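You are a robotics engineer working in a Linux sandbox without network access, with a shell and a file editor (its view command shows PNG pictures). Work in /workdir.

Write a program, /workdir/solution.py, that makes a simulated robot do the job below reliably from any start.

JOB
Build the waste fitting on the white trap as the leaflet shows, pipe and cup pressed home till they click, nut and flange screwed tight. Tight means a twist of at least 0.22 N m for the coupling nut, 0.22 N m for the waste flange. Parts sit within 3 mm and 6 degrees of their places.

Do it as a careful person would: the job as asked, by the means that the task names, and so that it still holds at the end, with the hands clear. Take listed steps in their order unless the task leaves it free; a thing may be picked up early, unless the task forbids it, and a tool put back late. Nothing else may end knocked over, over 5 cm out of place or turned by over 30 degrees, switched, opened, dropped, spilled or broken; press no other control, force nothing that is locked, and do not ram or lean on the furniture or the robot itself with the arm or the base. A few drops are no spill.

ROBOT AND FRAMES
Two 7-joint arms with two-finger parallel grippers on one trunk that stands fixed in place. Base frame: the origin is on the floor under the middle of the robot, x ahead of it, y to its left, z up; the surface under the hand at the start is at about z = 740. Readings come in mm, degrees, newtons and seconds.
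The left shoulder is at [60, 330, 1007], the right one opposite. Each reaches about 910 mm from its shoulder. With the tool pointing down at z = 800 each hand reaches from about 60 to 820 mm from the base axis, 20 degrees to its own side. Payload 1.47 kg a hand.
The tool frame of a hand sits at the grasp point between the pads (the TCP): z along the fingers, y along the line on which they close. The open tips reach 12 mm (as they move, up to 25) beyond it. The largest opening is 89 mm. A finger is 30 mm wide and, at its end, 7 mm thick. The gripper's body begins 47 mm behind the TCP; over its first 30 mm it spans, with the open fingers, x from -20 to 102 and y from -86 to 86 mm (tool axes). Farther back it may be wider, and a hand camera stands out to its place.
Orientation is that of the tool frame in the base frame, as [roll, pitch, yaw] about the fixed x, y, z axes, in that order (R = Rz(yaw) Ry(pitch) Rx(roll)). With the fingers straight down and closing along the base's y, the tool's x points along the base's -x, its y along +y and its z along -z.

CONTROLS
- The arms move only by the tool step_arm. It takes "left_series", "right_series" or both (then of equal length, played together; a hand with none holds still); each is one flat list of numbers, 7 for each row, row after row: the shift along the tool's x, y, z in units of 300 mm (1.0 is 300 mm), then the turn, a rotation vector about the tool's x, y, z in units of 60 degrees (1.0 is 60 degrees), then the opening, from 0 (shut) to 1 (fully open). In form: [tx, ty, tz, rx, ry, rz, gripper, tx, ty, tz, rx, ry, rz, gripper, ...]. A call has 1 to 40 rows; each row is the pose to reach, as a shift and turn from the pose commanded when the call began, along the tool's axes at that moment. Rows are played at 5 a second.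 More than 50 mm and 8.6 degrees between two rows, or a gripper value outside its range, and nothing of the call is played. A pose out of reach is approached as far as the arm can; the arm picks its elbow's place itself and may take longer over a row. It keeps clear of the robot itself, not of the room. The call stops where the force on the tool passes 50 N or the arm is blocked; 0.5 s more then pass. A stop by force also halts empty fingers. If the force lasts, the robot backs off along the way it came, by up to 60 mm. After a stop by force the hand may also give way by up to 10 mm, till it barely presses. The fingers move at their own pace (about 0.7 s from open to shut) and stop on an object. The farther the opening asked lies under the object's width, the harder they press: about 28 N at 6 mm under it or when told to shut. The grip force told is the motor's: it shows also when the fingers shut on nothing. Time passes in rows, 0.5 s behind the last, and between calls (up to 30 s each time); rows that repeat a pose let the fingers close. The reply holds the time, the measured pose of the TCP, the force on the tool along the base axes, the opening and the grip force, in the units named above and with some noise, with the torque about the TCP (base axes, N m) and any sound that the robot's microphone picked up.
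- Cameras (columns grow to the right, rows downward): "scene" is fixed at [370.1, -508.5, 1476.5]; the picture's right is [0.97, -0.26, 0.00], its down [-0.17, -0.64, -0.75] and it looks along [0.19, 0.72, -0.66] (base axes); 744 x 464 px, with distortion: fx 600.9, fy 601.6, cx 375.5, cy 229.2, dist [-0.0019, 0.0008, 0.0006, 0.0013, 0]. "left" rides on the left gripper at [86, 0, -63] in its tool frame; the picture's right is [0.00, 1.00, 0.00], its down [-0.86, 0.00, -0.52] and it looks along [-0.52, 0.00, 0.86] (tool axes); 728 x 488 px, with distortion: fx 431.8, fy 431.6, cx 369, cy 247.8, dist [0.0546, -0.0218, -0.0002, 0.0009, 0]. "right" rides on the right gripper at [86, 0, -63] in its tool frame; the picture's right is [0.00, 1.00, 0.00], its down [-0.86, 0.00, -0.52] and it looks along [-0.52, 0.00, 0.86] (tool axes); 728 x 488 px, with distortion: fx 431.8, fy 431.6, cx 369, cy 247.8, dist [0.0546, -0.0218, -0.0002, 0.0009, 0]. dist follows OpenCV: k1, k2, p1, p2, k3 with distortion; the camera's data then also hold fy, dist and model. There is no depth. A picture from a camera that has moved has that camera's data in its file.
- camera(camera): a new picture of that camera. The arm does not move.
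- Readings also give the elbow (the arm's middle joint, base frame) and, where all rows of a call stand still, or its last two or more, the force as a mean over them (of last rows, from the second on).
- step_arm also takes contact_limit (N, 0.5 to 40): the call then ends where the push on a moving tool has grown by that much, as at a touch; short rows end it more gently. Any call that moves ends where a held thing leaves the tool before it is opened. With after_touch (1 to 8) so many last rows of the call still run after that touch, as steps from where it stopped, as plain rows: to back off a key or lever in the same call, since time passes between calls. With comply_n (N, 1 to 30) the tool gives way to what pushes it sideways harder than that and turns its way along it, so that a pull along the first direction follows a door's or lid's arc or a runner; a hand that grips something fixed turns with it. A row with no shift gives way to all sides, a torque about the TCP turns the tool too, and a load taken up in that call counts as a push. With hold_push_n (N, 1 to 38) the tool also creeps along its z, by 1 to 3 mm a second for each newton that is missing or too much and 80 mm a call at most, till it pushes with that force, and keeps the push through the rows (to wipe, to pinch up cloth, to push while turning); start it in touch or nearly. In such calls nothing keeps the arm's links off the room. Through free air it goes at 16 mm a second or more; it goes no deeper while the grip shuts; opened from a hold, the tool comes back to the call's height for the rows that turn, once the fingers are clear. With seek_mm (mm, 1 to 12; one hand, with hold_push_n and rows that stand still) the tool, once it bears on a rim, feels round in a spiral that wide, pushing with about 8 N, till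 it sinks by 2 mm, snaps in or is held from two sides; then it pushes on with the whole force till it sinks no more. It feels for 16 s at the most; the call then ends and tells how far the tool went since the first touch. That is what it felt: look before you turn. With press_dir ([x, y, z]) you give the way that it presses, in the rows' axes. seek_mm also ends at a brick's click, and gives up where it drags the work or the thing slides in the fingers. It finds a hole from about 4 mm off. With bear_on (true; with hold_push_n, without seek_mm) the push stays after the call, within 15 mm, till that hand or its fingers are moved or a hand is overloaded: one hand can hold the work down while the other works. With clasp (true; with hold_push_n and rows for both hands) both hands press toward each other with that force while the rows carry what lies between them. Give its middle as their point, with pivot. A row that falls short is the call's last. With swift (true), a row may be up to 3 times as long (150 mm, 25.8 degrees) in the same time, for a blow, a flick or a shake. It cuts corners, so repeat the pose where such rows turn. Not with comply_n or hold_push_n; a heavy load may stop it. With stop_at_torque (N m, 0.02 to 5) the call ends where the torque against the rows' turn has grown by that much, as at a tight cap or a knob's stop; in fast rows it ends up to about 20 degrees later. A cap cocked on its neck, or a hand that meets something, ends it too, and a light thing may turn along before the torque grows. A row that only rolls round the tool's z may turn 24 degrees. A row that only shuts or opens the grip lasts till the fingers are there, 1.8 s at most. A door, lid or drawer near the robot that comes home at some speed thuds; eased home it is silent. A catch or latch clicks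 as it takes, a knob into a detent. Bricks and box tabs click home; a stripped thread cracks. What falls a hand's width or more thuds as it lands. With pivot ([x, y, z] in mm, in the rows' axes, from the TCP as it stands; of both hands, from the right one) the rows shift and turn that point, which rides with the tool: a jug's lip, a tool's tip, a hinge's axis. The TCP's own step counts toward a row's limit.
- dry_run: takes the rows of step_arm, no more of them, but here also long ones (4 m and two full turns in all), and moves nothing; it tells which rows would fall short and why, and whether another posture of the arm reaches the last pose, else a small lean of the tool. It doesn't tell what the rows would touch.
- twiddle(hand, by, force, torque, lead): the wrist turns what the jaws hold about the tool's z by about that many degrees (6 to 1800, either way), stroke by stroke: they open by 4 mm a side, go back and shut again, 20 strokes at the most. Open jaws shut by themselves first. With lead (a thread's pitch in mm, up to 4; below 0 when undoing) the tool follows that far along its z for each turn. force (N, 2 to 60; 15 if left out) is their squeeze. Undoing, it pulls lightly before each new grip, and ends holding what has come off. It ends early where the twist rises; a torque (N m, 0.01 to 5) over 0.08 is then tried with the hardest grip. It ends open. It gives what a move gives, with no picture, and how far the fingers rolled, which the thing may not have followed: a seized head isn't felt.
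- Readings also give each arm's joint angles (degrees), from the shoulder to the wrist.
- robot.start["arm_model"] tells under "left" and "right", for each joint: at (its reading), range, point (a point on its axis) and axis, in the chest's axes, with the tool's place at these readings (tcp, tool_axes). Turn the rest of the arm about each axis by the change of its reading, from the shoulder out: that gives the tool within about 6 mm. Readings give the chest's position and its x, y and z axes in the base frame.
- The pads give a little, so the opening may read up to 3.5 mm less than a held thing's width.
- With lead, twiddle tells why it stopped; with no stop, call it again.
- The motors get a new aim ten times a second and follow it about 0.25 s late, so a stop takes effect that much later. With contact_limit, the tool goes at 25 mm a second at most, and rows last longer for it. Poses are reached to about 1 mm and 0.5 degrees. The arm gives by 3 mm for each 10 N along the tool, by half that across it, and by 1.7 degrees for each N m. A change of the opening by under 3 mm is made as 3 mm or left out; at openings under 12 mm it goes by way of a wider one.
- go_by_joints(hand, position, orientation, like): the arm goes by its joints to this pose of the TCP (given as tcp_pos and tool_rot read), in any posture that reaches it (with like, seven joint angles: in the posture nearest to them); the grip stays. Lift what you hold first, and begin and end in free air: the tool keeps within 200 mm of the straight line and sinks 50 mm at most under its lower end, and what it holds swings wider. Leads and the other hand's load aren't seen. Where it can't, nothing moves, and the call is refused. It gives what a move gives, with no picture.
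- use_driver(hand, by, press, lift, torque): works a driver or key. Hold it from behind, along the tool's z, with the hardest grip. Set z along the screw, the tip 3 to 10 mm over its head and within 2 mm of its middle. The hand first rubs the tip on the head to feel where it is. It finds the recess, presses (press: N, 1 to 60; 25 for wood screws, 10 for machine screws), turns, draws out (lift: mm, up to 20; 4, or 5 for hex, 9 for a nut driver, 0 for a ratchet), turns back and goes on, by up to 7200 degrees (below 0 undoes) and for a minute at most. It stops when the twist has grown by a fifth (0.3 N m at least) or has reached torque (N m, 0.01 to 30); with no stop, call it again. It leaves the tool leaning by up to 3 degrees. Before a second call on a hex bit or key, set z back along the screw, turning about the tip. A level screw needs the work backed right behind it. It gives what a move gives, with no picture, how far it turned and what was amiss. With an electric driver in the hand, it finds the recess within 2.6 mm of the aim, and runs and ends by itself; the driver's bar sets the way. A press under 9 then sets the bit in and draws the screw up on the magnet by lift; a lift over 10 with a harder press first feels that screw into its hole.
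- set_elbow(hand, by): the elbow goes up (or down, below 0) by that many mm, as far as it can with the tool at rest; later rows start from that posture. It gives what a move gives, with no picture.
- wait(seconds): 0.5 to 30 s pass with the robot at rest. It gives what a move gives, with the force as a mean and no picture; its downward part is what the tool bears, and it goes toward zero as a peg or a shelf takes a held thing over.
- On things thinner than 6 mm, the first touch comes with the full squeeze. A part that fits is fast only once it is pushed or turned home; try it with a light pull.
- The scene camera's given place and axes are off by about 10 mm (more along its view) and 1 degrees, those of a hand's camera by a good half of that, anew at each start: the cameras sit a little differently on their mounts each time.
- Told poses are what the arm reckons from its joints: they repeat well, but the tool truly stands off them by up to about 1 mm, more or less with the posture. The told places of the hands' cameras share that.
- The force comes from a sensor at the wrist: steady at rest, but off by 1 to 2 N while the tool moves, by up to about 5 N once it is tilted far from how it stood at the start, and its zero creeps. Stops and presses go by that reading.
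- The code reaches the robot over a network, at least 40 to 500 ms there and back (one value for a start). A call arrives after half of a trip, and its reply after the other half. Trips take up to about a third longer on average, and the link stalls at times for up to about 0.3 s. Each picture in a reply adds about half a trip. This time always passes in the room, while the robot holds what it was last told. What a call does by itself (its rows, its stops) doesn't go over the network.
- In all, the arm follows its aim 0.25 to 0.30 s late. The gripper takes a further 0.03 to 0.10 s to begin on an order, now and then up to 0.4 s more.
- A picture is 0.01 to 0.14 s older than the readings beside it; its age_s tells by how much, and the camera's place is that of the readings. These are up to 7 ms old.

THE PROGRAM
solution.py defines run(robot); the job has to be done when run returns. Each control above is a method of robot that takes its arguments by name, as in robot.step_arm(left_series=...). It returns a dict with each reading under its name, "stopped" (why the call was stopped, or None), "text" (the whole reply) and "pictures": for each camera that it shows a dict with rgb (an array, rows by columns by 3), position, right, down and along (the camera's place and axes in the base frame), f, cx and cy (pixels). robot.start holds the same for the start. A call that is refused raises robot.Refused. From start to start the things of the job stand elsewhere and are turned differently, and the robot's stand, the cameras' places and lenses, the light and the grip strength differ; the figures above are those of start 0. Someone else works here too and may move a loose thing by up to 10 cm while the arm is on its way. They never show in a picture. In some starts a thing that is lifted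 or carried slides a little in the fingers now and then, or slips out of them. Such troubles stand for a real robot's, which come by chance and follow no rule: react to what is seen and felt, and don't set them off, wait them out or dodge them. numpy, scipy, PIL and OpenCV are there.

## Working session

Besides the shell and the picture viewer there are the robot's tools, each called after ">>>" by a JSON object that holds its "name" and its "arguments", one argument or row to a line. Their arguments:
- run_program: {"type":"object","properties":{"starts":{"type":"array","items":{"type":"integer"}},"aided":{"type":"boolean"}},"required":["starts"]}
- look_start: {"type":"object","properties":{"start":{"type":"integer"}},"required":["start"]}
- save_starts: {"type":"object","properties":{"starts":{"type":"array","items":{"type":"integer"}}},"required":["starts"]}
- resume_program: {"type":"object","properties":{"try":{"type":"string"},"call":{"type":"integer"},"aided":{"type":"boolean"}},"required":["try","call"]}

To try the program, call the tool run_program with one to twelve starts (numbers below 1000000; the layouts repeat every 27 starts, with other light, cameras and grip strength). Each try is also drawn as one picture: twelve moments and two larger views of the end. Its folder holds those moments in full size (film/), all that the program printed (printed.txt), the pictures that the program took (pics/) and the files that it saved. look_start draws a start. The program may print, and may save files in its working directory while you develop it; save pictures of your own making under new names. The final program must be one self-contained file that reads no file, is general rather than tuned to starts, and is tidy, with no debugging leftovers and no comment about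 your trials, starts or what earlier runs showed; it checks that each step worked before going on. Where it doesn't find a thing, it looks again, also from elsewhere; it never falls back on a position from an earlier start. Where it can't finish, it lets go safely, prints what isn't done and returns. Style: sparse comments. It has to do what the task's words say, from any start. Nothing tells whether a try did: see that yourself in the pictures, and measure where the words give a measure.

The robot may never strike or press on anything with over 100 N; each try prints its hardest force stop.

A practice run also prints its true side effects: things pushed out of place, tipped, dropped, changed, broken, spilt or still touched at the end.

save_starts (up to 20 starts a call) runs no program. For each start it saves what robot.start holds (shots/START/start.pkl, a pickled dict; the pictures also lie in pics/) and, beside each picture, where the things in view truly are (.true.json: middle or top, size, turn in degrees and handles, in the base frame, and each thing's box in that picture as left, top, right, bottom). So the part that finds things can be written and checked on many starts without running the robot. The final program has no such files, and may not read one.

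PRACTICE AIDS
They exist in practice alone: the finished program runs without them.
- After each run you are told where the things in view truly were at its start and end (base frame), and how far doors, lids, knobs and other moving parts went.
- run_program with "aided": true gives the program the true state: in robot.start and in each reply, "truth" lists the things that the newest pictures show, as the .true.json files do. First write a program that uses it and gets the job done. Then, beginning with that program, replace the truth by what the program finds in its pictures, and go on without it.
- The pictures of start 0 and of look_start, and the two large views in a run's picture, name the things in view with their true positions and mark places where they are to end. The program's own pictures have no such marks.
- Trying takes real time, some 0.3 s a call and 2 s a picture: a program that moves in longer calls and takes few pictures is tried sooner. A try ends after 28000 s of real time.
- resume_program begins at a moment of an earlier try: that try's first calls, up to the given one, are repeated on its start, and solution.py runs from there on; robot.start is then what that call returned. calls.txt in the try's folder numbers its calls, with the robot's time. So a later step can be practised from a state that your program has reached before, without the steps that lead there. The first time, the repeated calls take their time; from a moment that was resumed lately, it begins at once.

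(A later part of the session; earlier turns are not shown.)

```bash
cd /workdir && cat src/d_hand.py src/e_plan.py
```

```text
# ---------------------------------------------------------------- arms

class Chain:
    """An arm's kinematics."""

    def __init__(self, start, side):
        model = start["arm_model"][side]
        chest, origin = np.array(start["chest axes"], float).T, np.array(start["chest position"], float)
        self.zero, self.limits = np.array(model["at"], float), np.array(model["range"], float)
        self.points = np.array(model["point"]) @ chest.T + origin
        self.spindles = unit(np.array(model["axis"]) @ chest.T)
        self.crosses = [np.cross(np.eye(3), spindle) for spindle in self.spindles]
        self.place, self.axes = chest @ model["tcp"] + origin, chest @ np.array(model["tool_axes"]).T
        self.shoulder, self.sense = self.points[0], np.sign(self.spindles[0, 2])

    def forward(self, joints):
        rotation, shift, points, spindles = np.eye(3), np.zeros(3), [], []
        for cross, spindle, point, a in zip(self.crosses, self.spindles, self.points, np.radians(joints - self.zero)):
            points.append(rotation @ point + shift)
            spindles.append(rotation @ spindle)
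            step = np.eye(3) + np.sin(a) * cross + (1 - np.cos(a)) * cross @ cross
            rotation, shift = rotation @ step, shift + rotation @ (point - step @ point)
        return rotation @ self.place + shift, rotation @ self.axes, np.array(points), np.array(spindles)

    def azimuth(self, place):
        return bearing(place - self.shoulder)

    def solve(self, place, axes):
        """Joint angles with the elbow up that reach the pose well inside all limits, or None."""
        azimuth = self.azimuth(place - 200 * axes[:, 2])
        twist = wrap(attitude_of(axes)[0] - azimuth)
        joints = np.array([self.sense * azimuth, 25, 0, 95, 0, 60, -self.sense * twist])
        ease = np.array([1, 1, 0.2, 1, 1, 1, 1])
        low, high = self.limits[:, 0] + [12, 10, 10, 33, 10, 10, 12], self.limits[:, 1] - 12
        for _ in range(30):
            reached, rotation, points, spindles = self.forward(joints)
            error = np.r_[(place - reached) / 300, np.radians(turn_of(axes @ rotation.T))]
            if np.linalg.norm(error) < 2e-3:
                return joints
            rates = np.r_[np.cross(spindles, reached - points).T / 300, spindles.T]
            step = ease * (rates.T @ np.linalg.solve(rates * ease @ rates.T + 1e-3 * np.eye(6), error))
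            joints = np.clip(joints + np.degrees(step) * min(1, 0.5 / np.abs(step).max()), low, high)
        return None

    def within_reach(self, place, axes):
        """The pose, drawn in or out from the shoulder as far as it takes to be reached."""
        inward = -heading(self.azimuth(place))
        for pull in sorted(range(-150, 300, 15), key=abs):
            if self.solve(place + pull * inward, axes) is not None:
                return place + pull * inward, axes
        raise Trouble("a pose is out of reach")


def box_points(*spans):
    lines = [np.linspace(low, high, 2 + int((high - low) // 16)) for low, high in spans]
    points = np.array(list(product(*lines)))
    return points[((points == points.min(0)) | (points == points.max(0))).any(1)]


HOUSING = np.vstack([box_points((20, 104), (-25, 25), (-95, -47)), box_points((-40, 42), (-50, 50), (-290, -77)),
                     box_points((-72, -40), (-30, 30), (-175, -105)), box_points((-20, 20), (-45, 45), (-77, -47))])


def hand_points(opening):
    """Points on the outside of the hand, in the tool frame."""
    steps = ((0, 7), (10, 8), (21, 14), (33, 16), (44, 26), (56, 40), (75, 42), (95, 42))
    fingers = [(x, side * (opening / 2 + out), tip_reach(opening) - back)
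               for back, thick in steps for out in (0, thick) for x in (-15, -7, 0, 7, 15) for side in (1, -1)]
    return np.vstack([fingers, HOUSING])


def lowest_tip(axes, opening=20.0):
    """The height of the lowest finger corner, reckoned from the TCP."""
    return (hand_points(opening)[:20] @ axes[2]).min()


class Hand:
    """One arm with its gripper and camera."""

    def __init__(self, robot, side):
        self.robot, self.side = robot, side
        self.chain = Chain(robot.start, side)
        self.home = np.array([400.0, 420.0 * np.sign(self.chain.shoulder[1]), 1020.0]), attitude(0)
        self.mount = np.zeros(6)
        self.trap = None
        self.asked = FULL_OPENING
        self.held = self.last_held = self.taken = None
        self.sounds = ""
        self.note(robot.start)

    def note(self, reply):
        self.place = np.array(reply[self.side + "_tcp_pos"], float)
        self.axes = Rotation.from_euler("xyz", reply[self.side + "_tool_rot"], degrees=True).as_matrix()
        self.opening = float(reply[self.side + "_grip_width"])
        self.force = np.array(reply[self.side + "_contact_force"], float)
        self.joints = np.array(reply[self.side + "_joint angles"], float)
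        self.sounds += str(reply.get("heard") or "")
        self.stopped = reply.get("stopped") or ""
        if self.held is not None and self.opening < 4:
            self.held = None
            raise Trouble("it slipped out of the fingers")
        return reply

    @property
    def load(self):
        return self.held.out_of(self.place, self.axes)

    @property
    def tips(self):
        return self.place + tip_reach(self.opening) * self.axes[:, 2]

    def level(self, point):
        """The point's height over the table."""
        return point[2] - self.trap.foot[2]

    def near(self, place, axes):
        return np.linalg.norm(self.place - place) < 3 and np.linalg.norm(turn_of(axes @ self.axes.T)) < 2

    def look(self):
        picture = self.robot.camera(camera=self.side)["pictures"][self.side]
        return View(picture, self.mount, (self.place, self.axes, self.opening))

    def play(self, poses, openings=None, **options):
        """Plays poses (place, axes) as the rows of one call."""
        openings, series = openings or [self.asked] * len(poses), []
        for (place, axes), self.asked in zip(poses, openings):
            series += [*((place - self.place) @ self.axes / 300), *(turn_of(self.axes.T @ axes) / 60),
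                       np.clip(self.asked / FULL_OPENING, 0, 1)]
        self.note(self.robot.step_arm(**{self.side + "_series": list(map(float, series))}, **options))

    def path(self, start, waypoints, step=35.0):
        """Poses along straight lines; the tool turns the way that the wrist's range allows."""
        def state(place, axes):
            angles, azimuth = attitude_of(axes), self.chain.azimuth(place - 200 * axes[:, 2])
            return np.r_[place, azimuth + wrap(angles[0] - azimuth), angles[1:]]

        poses, last = [], state(*start)
        for waypoint in waypoints:
            goal = state(*waypoint)
            change = goal - last
            count = int(max(1, np.ceil(np.linalg.norm(change[:3]) / step), np.ceil(np.abs(change[3:]).sum() / 8)))
            between = (last + change * k / count for k in range(1, count + 1))
            poses += [(s[:3], attitude(*s[3:])) for s in between]
            last = goal
        return poses

    def glide(self, *waypoints, step=35.0, **options):
        """Moves through the waypoints; tells whether a touch ended the move."""
        poses = self.path((self.place, self.axes), waypoints, step)
        while poses:
            count = 40
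            while count > 20 and max(np.linalg.norm(turn_of(self.axes.T @ a)) for _, a in poses[:count]) > 160:
                count -= 5
            self.play(poses[:count], **options)
            if "left the tool" in self.stopped:
                return self.glide(*waypoints, step=step, **options)
            if self.stopped and "contact_limit" not in options:
                raise Trouble("the hand met something on its way")
            if self.stopped or np.linalg.norm(self.place - poses[:count][-1][0]) > 12:
                return bool(self.stopped)
            poses = poses[count:]
        return False

    def shift(self, by, step=35.0, **options):
        return self.glide((self.place + by, self.axes), step=step, **options)

    def settle(self, place, axes, point=np.zeros(3), tolerance=0.45, height_tolerance=0.9):
        """Corrects till the point (tool frame) stands where it would in that pose."""
        for _ in range(6):
            error = self.place + self.axes @ point - place - axes @ point
            askew = np.linalg.norm(turn_of(axes @ self.axes.T)) > 0.8
            if np.hypot(*error[:2]) < tolerance and abs(error[2]) < height_tolerance and not askew:
                return
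            self.glide((place, axes) if askew else (self.place - 0.8 * error, self.axes))

    def jaws(self, opening):
        self.asked = opening
        self.play([(self.place, self.axes)] * 3)

    def gauge(self, opening):
        """Sets the jaws closely; they stop most exactly after a short way."""
        self.jaws(opening + 5)
        self.jaws(opening)
        for _ in range(3):
            if abs(self.opening - opening) > 0.45:
                corrected = self.asked + 0.7 * (opening - self.opening)
                self.jaws(opening + 5)
                self.jaws(corrected)

    def push(self, force, rows=8, **options):
        """Pushes straight down with that force, and gives way sideways unless it seeks."""
        self.play([(self.place, self.axes)] * rows, hold_push_n=force, press_dir=(-UP @ self.axes).tolist(),
                  **(options or {"comply_n": 1}))

    def ease_off(self, rise):
        """Takes the push off, and then rises."""
        self.push(1.5, 5)
        self.settle(self.place + rise * UP, self.axes, tolerance=0.8)

    def twisted(self):
        joints = self.chain.solve(self.place, self.axes)
        return joints is None or np.abs(joints - self.joints)[[0, 2]].max() > 28

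    def repose(self, place, axes):
        """Goes by the joints into the posture with the elbow up."""
        place, axes = self.chain.within_reach(place, axes)
        angles = Rotation.from_matrix(axes).as_euler("xyz", degrees=True)
        self.note(self.robot.go_by_joints(hand=self.side, position=place.tolist(), orientation=angles.tolist(),
                                          like=self.chain.solve(place, axes).tolist()))


# ---------------------------------------------------------------- planning

class Grip(namedtuple("Grip", "width at deep wall", defaults=[0])):
    """width: the jaws' reading on the part; at: where along its axis it is taken; deep: how far the tips pass
    that point; wall: for a ring taken by its wall, how far the TCP stands off its axis."""

    @property
    def ready(self):
        return self.width + (12 if self.wall else 15)

    def place(self, thing, axes):
        return thing.at(self.at) + (self.deep - tip_reach(self.width)) * axes[:, 2]


# grip, stem: how the part is taken, and how when it stands on its head.
# meets, enters, rests, home: its foot's height over the table where it meets the stack, where it is past every
# rim, where it is let go, and when it is seated. press: the opening at which the finger tips bear on its top.
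Part = namedtuple("Part", "grip stem meets enters rests home press")
PARTS = {
    "pipe": Part(Grip(31.4, 52, 12), Grip(31.4, 18, 12), 92.5, 0, 67, 66, 21),
    "seal": Part(Grip(11.9, 4, 0, 13.9), None, 138, 0, 136.5, 92.3, 28),
    "nut": Part(Grip(49.7, 13, 9), Grip(49.7, 9, 9), 138, 118, 89.5, 82.5, None),
    "cup": Part(Grip(54.3, 38, 15), Grip(45.6, 24, 9), 138, 135, 124.4, 123, 39),
    "gasket": Part(Grip(9.2, 4, 0.6, 23.3), None, 168, 0, 166.5, 163, 45),
    "flange": Part(Grip(58.3, 24, 13), Grip(38.6, 8, 8), 172, 165, 158.8, 152, None),
    "plug": Part(Grip(39.7, 24, 9), Grip(29.7, 8, 8), 180, 177, 171, 160, None),
}
HOVER = 60.0
NUDGE = 50.0
Pose = namedtuple("Pose", "effort hand place axes")


def grip_on(name, thing):
    return PARTS[name].stem if thing.upended else PARTS[name].grip


class Planner:
    """Chooses hands and poses that are within reach and clear of everything on the bench."""

    def __init__(self, bench, hands):
        self.bench, self.hands = bench, hands

    def rate(self, hand, place, axes, opening, but=None, rises=(0, 30, HOVER)):
        """The pose with a measure of how awkward it is, or None if it cannot be taken from above."""
        if np.linalg.norm(place - 240 * axes[:, 2] - hand.chain.shoulder) > 780:
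            return None
        points = hand_points(opening) @ axes.T + place
        room = min((HOUSING @ axes[2]).min() + place[2] - self.bench.table,
                   self.bench.room(np.vstack([points + rise * UP for rise in rises]), but))
        joints = hand.chain.solve(place, axes) if room > 2.5 else None
        if joints is None or hand.chain.solve(place + HOVER * UP, axes) is None:
            return None
        yaw, lean, roll = attitude_of(axes)
        twist = abs(wrap(yaw - hand.chain.azimuth(place)))
        effort = 2 * np.hypot(lean, roll) + 0.05 * twist + 0.3 * max(0, 60 - joints[3]) + 0.15 * max(0, 22 - room) ** 2
        return Pose(effort, hand, place, axes)

    @staticmethod
    def easiest(poses):
        return sorted(filter(None, poses), key=lambda pose: pose.effort)

    def grasps(self, name, thing, leans, rolls=(0,)):
        grip, poses = grip_on(name, thing), []
        yaws = (bearing(thing.axis), bearing(-thing.axis)) if abs(thing.axis[2]) < 0.96 else range(0, 360, 15)
        for yaw, lean, roll, aside, hand in product(yaws, leans, rolls, {grip.wall, -grip.wall}, self.hands):
            axes = attitude(yaw, lean, roll)
            place = grip.place(thing, axes) + aside * axes[:, 1]
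            if grip.wall:
                place[2] -= 15 * abs(axes[2, 0])  # both corners of a leaning finger have to be inside the ring
            for clear in (0.5,) if grip.wall else (2, 8.5):
                place[2] = max(place[2], thing.lowest + clear - lowest_tip(axes, grip.ready))
                if pose := self.rate(hand, place, axes, grip.ready, name):
                    poses.append(pose)
                    break
        return self.easiest(poses)

    def settings(self, hand, name, held):
        """The poses in which the hand holds the part upright on the stack."""
        if held.axis[2] > -0.6:
            return []
        turns = [turn(UP * yaw) @ swing(held.axis, UP) for yaw in range(0, 360, 15)]
        foot = hand.trap.at(PARTS[name].rests + 12)
        return self.easiest(self.rate(hand, foot - axes @ held.foot, axes, PARTS[name].grip.ready, name)
                            for axes in turns)

    def grasp_for_stack(self, name, thing):
        """A grasp from which the same hand can set the part on the stack, or None."""
        ring = PARTS[name].grip.wall
        if thing.upended or ring and thing.lying:
            return None
        grasps, plans = self.grasps(name, thing, (45, 32) if thing.lying else (0, 9) if ring else (0, 10, 20)), []
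        for hand in self.hands:
            tried = set()
            for grasp in (grasp for grasp in grasps if grasp.hand is hand):
                held = thing.into(grasp.place, grasp.axes)
                kind = tuple(np.round(held.foot / 3))
                if kind not in tried:
                    tried.add(kind)
                    plans += [grasp._replace(effort=grasp.effort + setting.effort)
                              for setting in self.settings(hand, name, held)[:1]]
        return next(iter(self.easiest(plans)), None)

    def any_grasp(self, name, thing):
        if PARTS[name].grip.wall:
            grasps = [] if thing.lying else self.grasps(name, thing, (0, 9, 18))
        else:
            grasps = self.grasps(name, thing, (0, 10, 20, 30, -15))
        return next(iter(grasps), None)

    def nudging(self, name, thing):
        """A pose beside the part, and a way along which shut fingers push it into the open."""
        points, plans = thing.world(thing.shape.points), []
        topples = PARTS[name].grip.wall and thing.lying
        heights = (1.4 * thing.shape.radius,) if topples else (3, 8)
        for way in (heading(bearing(thing.axis) + a) for a in range(0, 360, 20)):
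            rolls = abs(np.cross(thing.axis, way)[2])
            rooms = [self.bench.room(points + 6 * UP + share * NUDGE * way, name) for share in (0, 0.3, 0.6, 1)]
            if min(rooms) < min(rooms[0], 3) - 1 or thing.middle[0] + NUDGE * way[0] < 330:
                continue
            for twist, lean, clear, hand in product(range(0, 360, 45), (0, 25), heights, self.hands):
                axes = attitude(bearing(way) + twist, lean)
                tips = hand_points(0)[:40] @ axes.T
                spot = thing.middle - (np.max((thing.middle - points) @ way) + np.ptp(tips @ way) / 2 + 8) * way
                place = np.r_[(spot - tips.mean(0))[:2], thing.lowest + clear - lowest_tip(axes, 0)]
                start = self.rate(hand, place, axes, 0)
                if start and self.rate(hand, place + NUDGE * way, axes, 0, name):
                    plans.append((start.effort + 2 * clear + 200 * rolls - 4 * rooms[-1], start, way))
        if not plans:
            raise Trouble("no hand can get at it")
        return min(plans, key=lambda plan: plan[0])[1:]

    def laying(self, hand, name, held, axes, handy=True):
        """A pose that lays the held part down at a free spot; if handy, where it can be taken for the stack."""
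        spots = [np.array([x, y, self.bench.table]) for x in range(420, 661, 40) for y in range(-320, 361, 40)]
        for spot in sorted(spots, key=lambda spot: np.linalg.norm(spot - hand.place)):
            if not self.bench.is_free(spot, name):
                continue
            turns = [turn(UP * yaw) @ axes for yaw in range(0, 360, 20)]
            laid = [held.out_of(spot, axes).put_on(spot) for axes in turns]
            poses = self.easiest(self.rate(hand, thing.foot - axes @ held.foot, axes, hand.opening + 15, name)
                                 for thing, axes in zip(laid, turns))
            for pose in poses[:8 if laid[0].lying else 1]:
                thing = held.out_of(pose.place, pose.axes)
                if not handy or all(self.grasp_for_stack(name, thing.moved(6 * heading(a))) for a in (0, 120, 240)):
                    return pose
        if handy:
            return self.laying(hand, name, held, axes, False)
        raise Trouble("there is no room to lay it down")

    def over_stack(self, height, opening, preferred, ahead=0):
        """An upright pose with the finger tips at that height of the stack, of the preferred hand if it can."""
        for hand in sorted(self.hands, key=lambda hand: hand is not preferred):
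            pose = self.rate(hand, hand.trap.at(height + tip_reach(opening)),
                             attitude(hand.chain.azimuth(hand.trap.foot) + ahead), opening, rises=(HOVER,))
            if pose:
                return pose
        raise Trouble("the stack is out of reach")

    def route(self, hand, place, axes, but):
        """Waypoints that take the hand and its load to the pose, over all that is in the way."""
        points = hand_points(max(hand.asked, hand.opening))
        if hand.held is not None:
            points = np.vstack([points, hand.held.world(hand.held.shape.points)])

        def room(pose):
            world = points @ pose[1].T + pose[0]
            return min(self.bench.room(world, but), world[:, 2].min() - self.bench.table)

        start, goal = (hand.place, hand.axes), (place, axes)
        at_ends = min(room(start), room(goal)) - 1
        for margin, level in product((18, 7), np.arange(max(hand.place[2], place[2]), 1180, 20)):
            first, last = (hand.chain.within_reach(np.r_[end[:2], level], turned) for end, turned in (start, goal))
            across = [hand.chain.within_reach(*pose) for pose in hand.path(first, [last])[2:-1:3]] + [last]
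            waypoints = [first, *across, goal]
            if (min(map(room, hand.path(first, across, 12))) >= margin
                    and min(map(room, hand.path(start, waypoints, 12))) >= min(margin, at_ends)):
                return waypoints
        raise Trouble("there is no free way for the hand")
```

```bash
cd /workdir && cat src/a_geom.py src/b_view.py
```

```text
"""Builds the waste fitting on the trap: pipe, seal, nut, cup, gasket, flange, plug."""
from collections import namedtuple
from itertools import product

import cv2
import numpy as np
from scipy.optimize import linear_sum_assignment
from scipy.spatial.transform import Rotation

UP = np.array([0.0, 0.0, 1.0])
FINGERS_DOWN = np.diag([1.0, -1.0, -1.0])
FULL_OPENING = 88.8


class Trouble(Exception):
    """A step did not work."""


class Lost(Trouble):
    """A part is nowhere to be seen."""


# ---------------------------------------------------------------- geometry

def unit(v):
    return v / (np.linalg.norm(v, axis=-1, keepdims=True) + 1e-12)


def turn(vector):
    return Rotation.from_rotvec(vector, degrees=True).as_matrix()


def turn_of(matrix):
    return Rotation.from_matrix(matrix).as_rotvec(degrees=True)


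def angle_between(a, b):
    return float(np.degrees(np.arccos(np.clip(a @ b, -1, 1))))


def swing(a, b):
    """The shortest rotation that takes direction a to direction b."""
    axis = np.cross(a, b)
    if np.linalg.norm(axis) < 1e-9:
        axis = np.cross(a, [1.0, 0.3, 0.2])
    return turn(unit(axis) * angle_between(a, b))


def wrap(degrees):
    return (degrees + 180.0) % 360.0 - 180.0


def heading(degrees):
    return np.array([np.cos(np.radians(degrees)), np.sin(np.radians(degrees)), 0.0])


def bearing(v):
    return float(np.degrees(np.arctan2(v[1], v[0])))


def attitude(yaw, lean=0.0, roll=0.0):
    """Tool axes: the camera lies toward yaw, and lean swings the fingers that way."""
    return Rotation.from_euler("ZYX", [yaw, -lean, roll], degrees=True).as_matrix() @ FINGERS_DOWN


def attitude_of(axes):
    return Rotation.from_matrix(axes @ FINGERS_DOWN).as_euler("ZYX", degrees=True) * [1, -1, 1]


def tip_reach(opening):
    """How far the finger tips stand beyond the TCP at this opening."""
    return np.sqrt(55.0 ** 2 - (opening / 2 - 8.9) ** 2) - 30.0


def circle(radius, height, count, centre=(0.0, 0.0)):
    a = np.arange(count) * 2 * np.pi / count
    points = np.c_[centre[0] + radius * np.cos(a), centre[1] + radius * np.sin(a), np.full(count, height)]
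    return points, np.c_[-np.sin(a), np.cos(a), np.zeros(count)]


class Shape:
    """A turned part. outline: (radius, height) polygon; rims: (radius, height, +1 if lighter outside
    or -1 if darker, else 0); walls: (radius, from, to) whose sides show as straight edges."""

    def __init__(self, outline, rims, walls=()):
        self.outline = np.array(outline, float)
        self.radius, self.height = self.outline.max(0)
        self.walls = walls
        self.top = circle(self.outline[self.outline[:, 1] > self.height - 1.5, 0].mean(), self.height, 40)[0]
        rings = [circle(r, h, int(2.4 * r)) for r, h, _ in rims]
        self.points = np.vstack([p for p, _ in rings])
        self.tangents = np.vstack([t for _, t in rings])
        self.signs = np.concatenate([np.full(len(p), rim[2]) for (p, _), rim in zip(rings, rims)])
        grid = np.zeros((int(4 * self.height) + 18, int(4 * self.radius) + 10), np.uint8)
        cv2.fillPoly(grid, [np.round((self.outline + [0, 2]) * 4).astype(np.int32)], 1)
        self.filled = cv2.erode(grid, np.ones((3, 3), np.uint8), borderType=cv2.BORDER_REPLICATE) > 0
        air = np.ones((int(self.height) + 141, int(self.radius) + 71), np.uint8)
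        cv2.fillPoly(air, [np.round(self.outline + [0, 70]).astype(np.int32)], 0)
        self.distances = cv2.distanceTransform(air, cv2.DIST_L2, 5)

    def gap(self, points):
        """How near the points (own frame) come to the solid, up to 70 mm."""
        rows = np.clip(points[:, 2] + 70.5, 0, self.distances.shape[0] - 1).astype(int)
        columns = np.minimum(np.hypot(points[:, 0], points[:, 1]) + 0.5, self.distances.shape[1] - 1).astype(int)
        return float(self.distances[rows, columns].min())

    def edges(self, eye):
        points, tangents, signs = [self.points], [self.tangents], [self.signs]
        for radius, low, high in self.walls:
            spread = np.arccos(min(1.0, radius / (np.hypot(eye[0], eye[1]) + 1e-9)))
            heights = np.arange(low + 1.0, high - 0.9, 2.0)
            for a in np.arctan2(eye[1], eye[0]) + np.array([spread, -spread]) if spread > 0.4 else ():
                points.append(np.array([radius * np.cos(a), radius * np.sin(a), 0]) + heights[:, None] * UP)
                tangents.append(np.tile(UP, (len(heights), 1)))
                signs.append(np.zeros(len(heights)))
        return np.vstack(points), np.vstack(tangents), np.concatenate(signs)

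    def hides(self, points, eye):
        """Which of the points (own frame) the solid hides from the eye."""
        rays = unit(eye - points)
        ball = np.hypot(self.radius, self.height / 2)
        nearest = ((UP * self.height / 2 - points) * rays).sum(1)
        steps = np.maximum(nearest - ball, 0.9)[:, None] + np.arange(0, 2 * ball, 0.9)
        x, y, z = (points[:, k, None] + rays[:, k, None] * steps for k in range(3))
        rows = np.clip(4 * z + 8.5, 0, self.filled.shape[0] - 1).astype(int)
        columns = np.minimum(4 * np.sqrt(x * x + y * y) + 0.5, self.filled.shape[1] - 1).astype(int)
        return self.filled[rows, columns].any(1)


class TrapShape(Shape):
    """The trap on its plate; its outlet points along its own x."""
    MOUTH = 92.5

    def __init__(self):
        super().__init__([(0, 5), (36, 5), (36, 54), (31, 54), (30, 65), (19.6, 72), (19.6, self.MOUTH),
                          (17.4, self.MOUTH), (16, 60), (0, 60)], [(17.4, self.MOUTH, 1), (19.6, self.MOUTH, -1)])
        parts = [(self.points, self.tangents, self.signs)]
        along = np.linspace(-0.92, 0.92, 24)[:, None]
        for a in (1, -1):
            parts.append(([55 * a, 0, 5] + along * [0, 70, 0], np.tile([0, 1, 0], (24, 1)), np.zeros(24)))
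            parts.append(([0, 70 * a, 5] + along * [55, 0, 0], np.tile([1, 0, 0], (24, 1)), np.zeros(24)))
            parts += [(*circle(4.9, 7.3, 12, (44 * a, 59 * b)), np.full(12, -1)) for b in (1, -1)]
        self.points, self.tangents, self.signs = (np.concatenate(column) for column in zip(*parts))


def ring(inner, outer, height):
    corners = [(inner, 0), (outer, 0), (outer, height), (inner, height)]
    return Shape(corners, [(r, h, 0) for r, h in corners])


TRAP = TrapShape()
SHAPES = {
    "pipe": Shape([(13.8, 0), (16, 0), (16, 72), (13.8, 72)],
                  [(16, 0, 0), (16, 72, 0), (16.1, 63.1, 0), (16.1, 65.4, 0), (13.8, 0, 0), (13.8, 72, 0)],
                  [(16, 0, 72)]),
    "seal": ring(17.0, 19.8, 8.1),
    "nut": Shape([(20.3, 0), (25, 0), (25, 22.1), (16.6, 22.1), (16.6, 18), (20.3, 18)],
                 [(25, 22.1, 0), (16.6, 22.1, 0), (25, 0, 0), (20.3, 0, 0), (16.6, 18, 0)], [(25, 0, 22)]),
    "cup": Shape([(15.6, 0), (20.4, 0), (20.4, 15.5), (23, 15.5), (23, 36.5), (28, 36.5), (28, 40.1), (23, 40.1),
                  (23, 45.1), (20.2, 45.1), (20.2, 20), (12, 20), (12, 17), (15.6, 17)],
                 [(20.2, 45.1, 0), (23, 45.1, 0), (28, 40.1, 0), (28, 36.5, 0), (20.4, 0, 0), (15.6, 0, 0)],
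                 [(20.4, 0, 15), (23, 16, 36)]),
    "gasket": ring(24.2, 28.0, 9.0),
    "flange": Shape([(16, 0), (19.5, 0), (19.5, 20), (29.6, 20), (29.6, 28.1), (17.4, 28.1), (16, 26)],
                    [(29.6, 28.1, 0), (17.4, 28.1, 0), (29.6, 20, 0), (16, 0, 0), (19.5, 0, 0)], [(19.5, 0, 20)]),
    "plug": Shape([(0, 0), (15, 0), (15, 20), (20, 20), (20, 27.8), (12, 30), (0, 31)],
                  [(19.9, 27.8, 0), (20, 20, 0), (15, 0, 0)], [(15, 0, 20)]),
}


class Thing:
    """A shape at a pose: the middle of its foot, and its axes."""

    def __init__(self, shape, foot, axes=np.eye(3)):
        self.shape, self.foot, self.axes = shape, np.array(foot, float), axes

    @property
    def axis(self):
        return self.axes[:, 2]

    @property
    def middle(self):
        return self.at(self.shape.height / 2)

    @property
    def lowest(self):
        return self.foot[2] + (self.shape.outline @ [-np.hypot(*self.axis[:2]), self.axis[2]]).min()

    @property
    def upended(self):
        return self.axis[2] < -0.8

    @property
    def lying(self):
        return abs(self.axis[2]) <= 0.8

    def at(self, height):
        return self.foot + height * self.axis

    def own(self, points):
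        return (points - self.foot) @ self.axes

    def world(self, points):
        return points @ self.axes.T + self.foot

    def moved(self, shift, rotation=np.eye(3)):
        """Turned about its middle and shifted."""
        return Thing(self.shape, self.middle + shift + rotation @ (self.foot - self.middle), rotation @ self.axes)

    def put_on(self, spot):
        """Resting on the spot's level, with its middle over the spot."""
        return self.moved(spot - [*self.middle[:2], self.lowest])

    def into(self, place, axes):
        return Thing(self.shape, (self.foot - place) @ axes, axes.T @ self.axes)

    def out_of(self, place, axes):
        return Thing(self.shape, place + axes @ self.foot, axes @ self.axes)


# ---------------------------------------------------------------- pictures

class View:
    """One picture with its camera; mount is the camera's offset from its told place (mm, degrees)."""

    def __init__(self, picture, mount=np.zeros(6), hand=None):
        self.image = cv2.GaussianBlur(np.asarray(picture["rgb"], np.float32), (0, 0), 0.7)
        self.size = np.array(self.image.shape[1::-1])
        self.focal = np.array([picture["f"], picture.get("fy", picture["f"])], float)
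        self.centre = np.array([picture["cx"], picture["cy"]], float)
        self.dist = np.array(picture.get("dist", np.zeros(5)), float)
        u, _, v = np.linalg.svd(np.array([picture["right"], picture["down"], picture["along"]], float).T)
        self.told = np.array(picture["position"], float), u @ v
        self.hand, self.palette = hand, None
        self.remount(mount)
        dx, dy = (cv2.Sobel(self.image, cv2.CV_32F, *order) / 8 for order in ((1, 0), (0, 1)))
        self.tensor = np.dstack([(dx * dx).sum(2), 2 * (dx * dy).sum(2), (dy * dy).sum(2)])
        self.noise = float(np.sqrt(np.median(self.tensor[..., 0]))) + 0.3

    def remount(self, mount):
        place, axes = self.told
        self.eye, self.axes = place + axes @ mount[:3], axes @ turn(mount[3:])
        return self

    def pixels(self, points):
        q = (points - self.eye) @ self.axes
        depth = np.maximum(q[..., 2], 1.0)
        x, y = np.clip(q[..., 0] / depth, -1.4, 1.4), np.clip(q[..., 1] / depth, -1.4, 1.4)
        k1, k2, p1, p2, k3 = self.dist
        r = x * x + y * y
        gain = 1 + r * (k1 + r * (k2 + r * k3))
        bent = np.stack([x * gain + 2 * p1 * x * y + p2 * (r + 2 * x * x),
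                         y * gain + 2 * p2 * x * y + p1 * (r + 2 * y * y)], -1)
        return bent * self.focal + self.centre

    def on_level(self, pixels, z):
        """Where the rays through these pixels meet the level z."""
        flat = (np.asarray(pixels, float).reshape(-1, 1, 2) - self.centre) / self.focal
        rays = np.c_[cv2.undistortPoints(flat, np.eye(3), self.dist)[:, 0], np.ones(len(flat))] @ self.axes.T
        return self.eye + rays * ((z - self.eye[2]) / np.minimum(rays[:, 2], -0.05))[:, None]

    def shows(self, points, others=()):
        """Which points are inside the picture and behind neither the fingers nor the other things."""
        pixels = self.pixels(points)
        shown = ((pixels > 4) & (pixels < self.size - 5)).all(1)
        for other in others:
            shown &= ~other.shape.hides(other.own(points), other.own(self.eye))
        if self.hand is not None:
            place, axes, opening = self.hand
            start, end = (points - place) @ axes, (self.eye - place) @ axes
            for side in (1, -1):
                box = np.array([[-16.5, side * (opening / 2 + 0.3), -60],
                                [16.5, side * (opening / 2 + 15), tip_reach(opening) + 1.5]])
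                cuts = (box[:, None] - start) / (end - start + 1e-9)
                shown &= np.maximum(cuts.min(0).max(1), 0) > cuts.max(0).min(1)
        return shown

    def colours(self, pixels):
        pixels = np.asarray(pixels, np.float32)
        rows = pixels.reshape(len(pixels), -1, 2)
        found = cv2.remap(self.image, rows, None, cv2.INTER_LINEAR, borderMode=cv2.BORDER_REPLICATE)
        return found.reshape(pixels.shape[:-1] + (3,))

    def outline(self, thing, others=()):
        """The thing's edge points that show, in its own frame, with their tangents and signs."""
        eye = thing.own(self.eye)
        points, tangents, signs = thing.shape.edges(eye)
        shown = ~thing.shape.hides(points, eye) & self.shows(thing.world(points), others)
        return points[shown], tangents[shown], signs[shown]

    def normals(self, thing, points, tangents):
        pixels = self.pixels(thing.world(points))
        along = unit(self.pixels(thing.world(points + 0.1 * tangents)) - pixels)
        return pixels, along[:, ::-1] * [-1, 1]

    def nearest_edges(self, pixels, normals, signs, reach):
        """For each pixel: how far along its normal the likeliest edge lies, and how clear that is (0 to 1)."""
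        steps = np.arange(-reach - 1, reach + 1.01, 0.5)
        line = pixels[:, None] + normals[:, None] * steps[:, None]
        aside = (normals[:, ::-1] * [1.3, -1.3])[:, None]
        profile = (self.colours(line) + self.colours(line + aside) + self.colours(line - aside)) / 3
        change = profile[:, 2:] - profile[:, :-2]
        slope = np.linalg.norm(change, axis=2) * (change.sum(2) * signs[:, None] >= 0)
        before, here, after = slope[:, :-2], slope[:, 1:-1], slope[:, 2:]
        merit = np.sqrt(here) * ((here >= before) & (here > after)) * np.exp(-(steps[2:-2] / reach) ** 2)
        best = np.arange(len(pixels)), merit.argmax(1)
        bend = np.minimum(before[best] - 2 * here[best] + after[best], -1e-6)
        offset = steps[2:-2][best[1]] + np.clip(0.25 * (before[best] - after[best]) / bend, -0.5, 0.5)
        return offset, np.clip(here[best] / self.noise / 3 - 0.5, 0, 1) * (merit[best] > 0)

    def slide(self, thing, shifts, others=()):
        """Tries the thing at these shifts; gives it where its outline fits best, and the fit (0 to 1)."""
        points, tangents, _ = self.outline(thing, others)
        if len(points) < 25:
            return thing, 0.0
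        every = max(1, len(points) // 110)
        points, tangents = points[::every], tangents[::every]
        nx, ny = self.normals(thing, points, tangents)[1].T
        at = np.clip(self.pixels(thing.world(points) + shifts[:, None]) + 0.5, 0, self.size - 1).astype(int)
        tensor = self.tensor[at[..., 1], at[..., 0]]
        across = tensor[..., 0] * nx * nx + tensor[..., 1] * nx * ny + tensor[..., 2] * ny * ny
        total = tensor[..., 0] + tensor[..., 2]
        fits = ((2 * across - total) / (total + (4 * self.noise) ** 2)).mean(1)
        return thing.moved(shifts[fits.argmax()]), float(fits.max())

    def fit(self, thing, slack, basis=np.eye(3), others=(), reaches=(4, 3, 2, 2)):
        """Draws the thing onto the picture's edges. slack: how far it may shift (mm) and turn (degrees)
        along and about the basis. Gives it with the share of its outline that was found."""
        slack, total = np.asarray(slack, float), np.zeros(6)
        support = 0.0
        for reach in reaches:
            points, tangents, signs = self.outline(thing, others)
            if len(points) < 25:
                return thing, 0.0
            pixels, normals = self.normals(thing, points, tangents)
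            offset, clear = self.nearest_edges(pixels, normals, signs, reach)
            world = thing.world(points)
            pull = np.stack([((self.pixels(world + 0.1 * e) - pixels) * normals).sum(1) * 10 for e in np.eye(3)], 1)
            rates = np.c_[pull @ basis, np.radians(np.cross(world - thing.middle, pull)) @ basis] * slack
            step = np.zeros(6)
            for _ in range(5):
                weight = 0.3 * clear / (1 + ((offset - rates @ step) / (0.3 * reach)) ** 2)
                step = np.linalg.solve(rates.T * weight @ rates + np.eye(6), rates.T @ (weight * offset) - total)
            total += step
            thing = thing.moved(basis @ (step * slack)[:3], turn(basis @ (step * slack)[3:]))
            support = float(np.mean(clear * np.exp(-((offset - rates @ step) / 1.2) ** 2)))
        return thing, support

    def locate(self, thing):
        """Fits a thing whose place is known only as well as the camera's."""
        gaze = unit(thing.middle - self.eye)
        shifts = lattice(1.5, 24, 24, basis=swing(UP, gaze))
        rough = best_first(self.slide(thing.moved(farther * gaze), shifts) for farther in range(-20, 21, 4))
        return best_first(self.fit(guess, [10, 10, 10, 1, 1, 3], reaches=(6, 5, 4, 3, 2, 2))
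                          for guess, _ in rough[:3])[0]


def best_first(fits):
    return sorted(fits, key=lambda fit: -fit[1])


def lattice(step, *spans, basis=np.eye(3)):
    """Shifts on a grid, up to the spans either way along the basis."""
    lines = [np.arange(-(span // step), span // step + 1) * step for span in spans]
    return np.stack(np.meshgrid(*lines), -1).reshape(-1, len(spans)) @ basis[:, :len(spans)].T


def calibrate(views, trap):
    """Finds a hand camera's mount and the trap's pose from several views of the trap."""
    def placed(x):
        return trap.moved(x[6:9], turn(UP * x[9]))

    def match(view, seen, reach):
        points, tangents, signs = view.outline(seen)
        pixels, normals = view.normals(seen, points, tangents)
        offset, clear = view.nearest_edges(pixels, normals, signs, reach)
        good = clear > 0.4
        return view, points[good], (pixels + normals * offset[:, None])[good], normals[good]

    def misfit(x):
        return np.concatenate([((view.remount(x[:6]).pixels(placed(x).world(points)) - pixels) * normals).sum(1)
                               for view, points, pixels, normals in matches])

    def refined(x, spreads):
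        prior = np.diag(np.array([6, 6, 6, 0.5, 0.5, 0.5, 50, 50, 1, 20]) ** -2.0)
        for spread in spreads:
            errors = misfit(x)
            rates = np.stack([(misfit(x + 0.01 * e) - errors) * 100 for e in np.eye(10)], 1)
            weighted = rates.T * (0.1 / (1 + (errors / spread) ** 2))
            x = x - np.linalg.solve(weighted @ rates + prior, weighted @ errors + prior @ x)
        return x

    found = [view.remount(np.zeros(6)).locate(trap) for view in views]
    matches = [match(view, seen, 2) for view, (seen, support) in zip(views, found) if support > 0.35]
    if len(matches) < 3:
        raise Trouble("the trap does not show clearly")
    x = refined(np.zeros(10), (50, 10, 3, 1))
    for reach in (3, 2):
        matches = [match(view.remount(x[:6]), placed(x), reach) for view in views]
        x = refined(x, (1, 0.7))
    if np.median(np.abs(misfit(x))) > 0.9:
        raise Trouble("the views of the trap disagree")
    return x[:6], placed(x)
```

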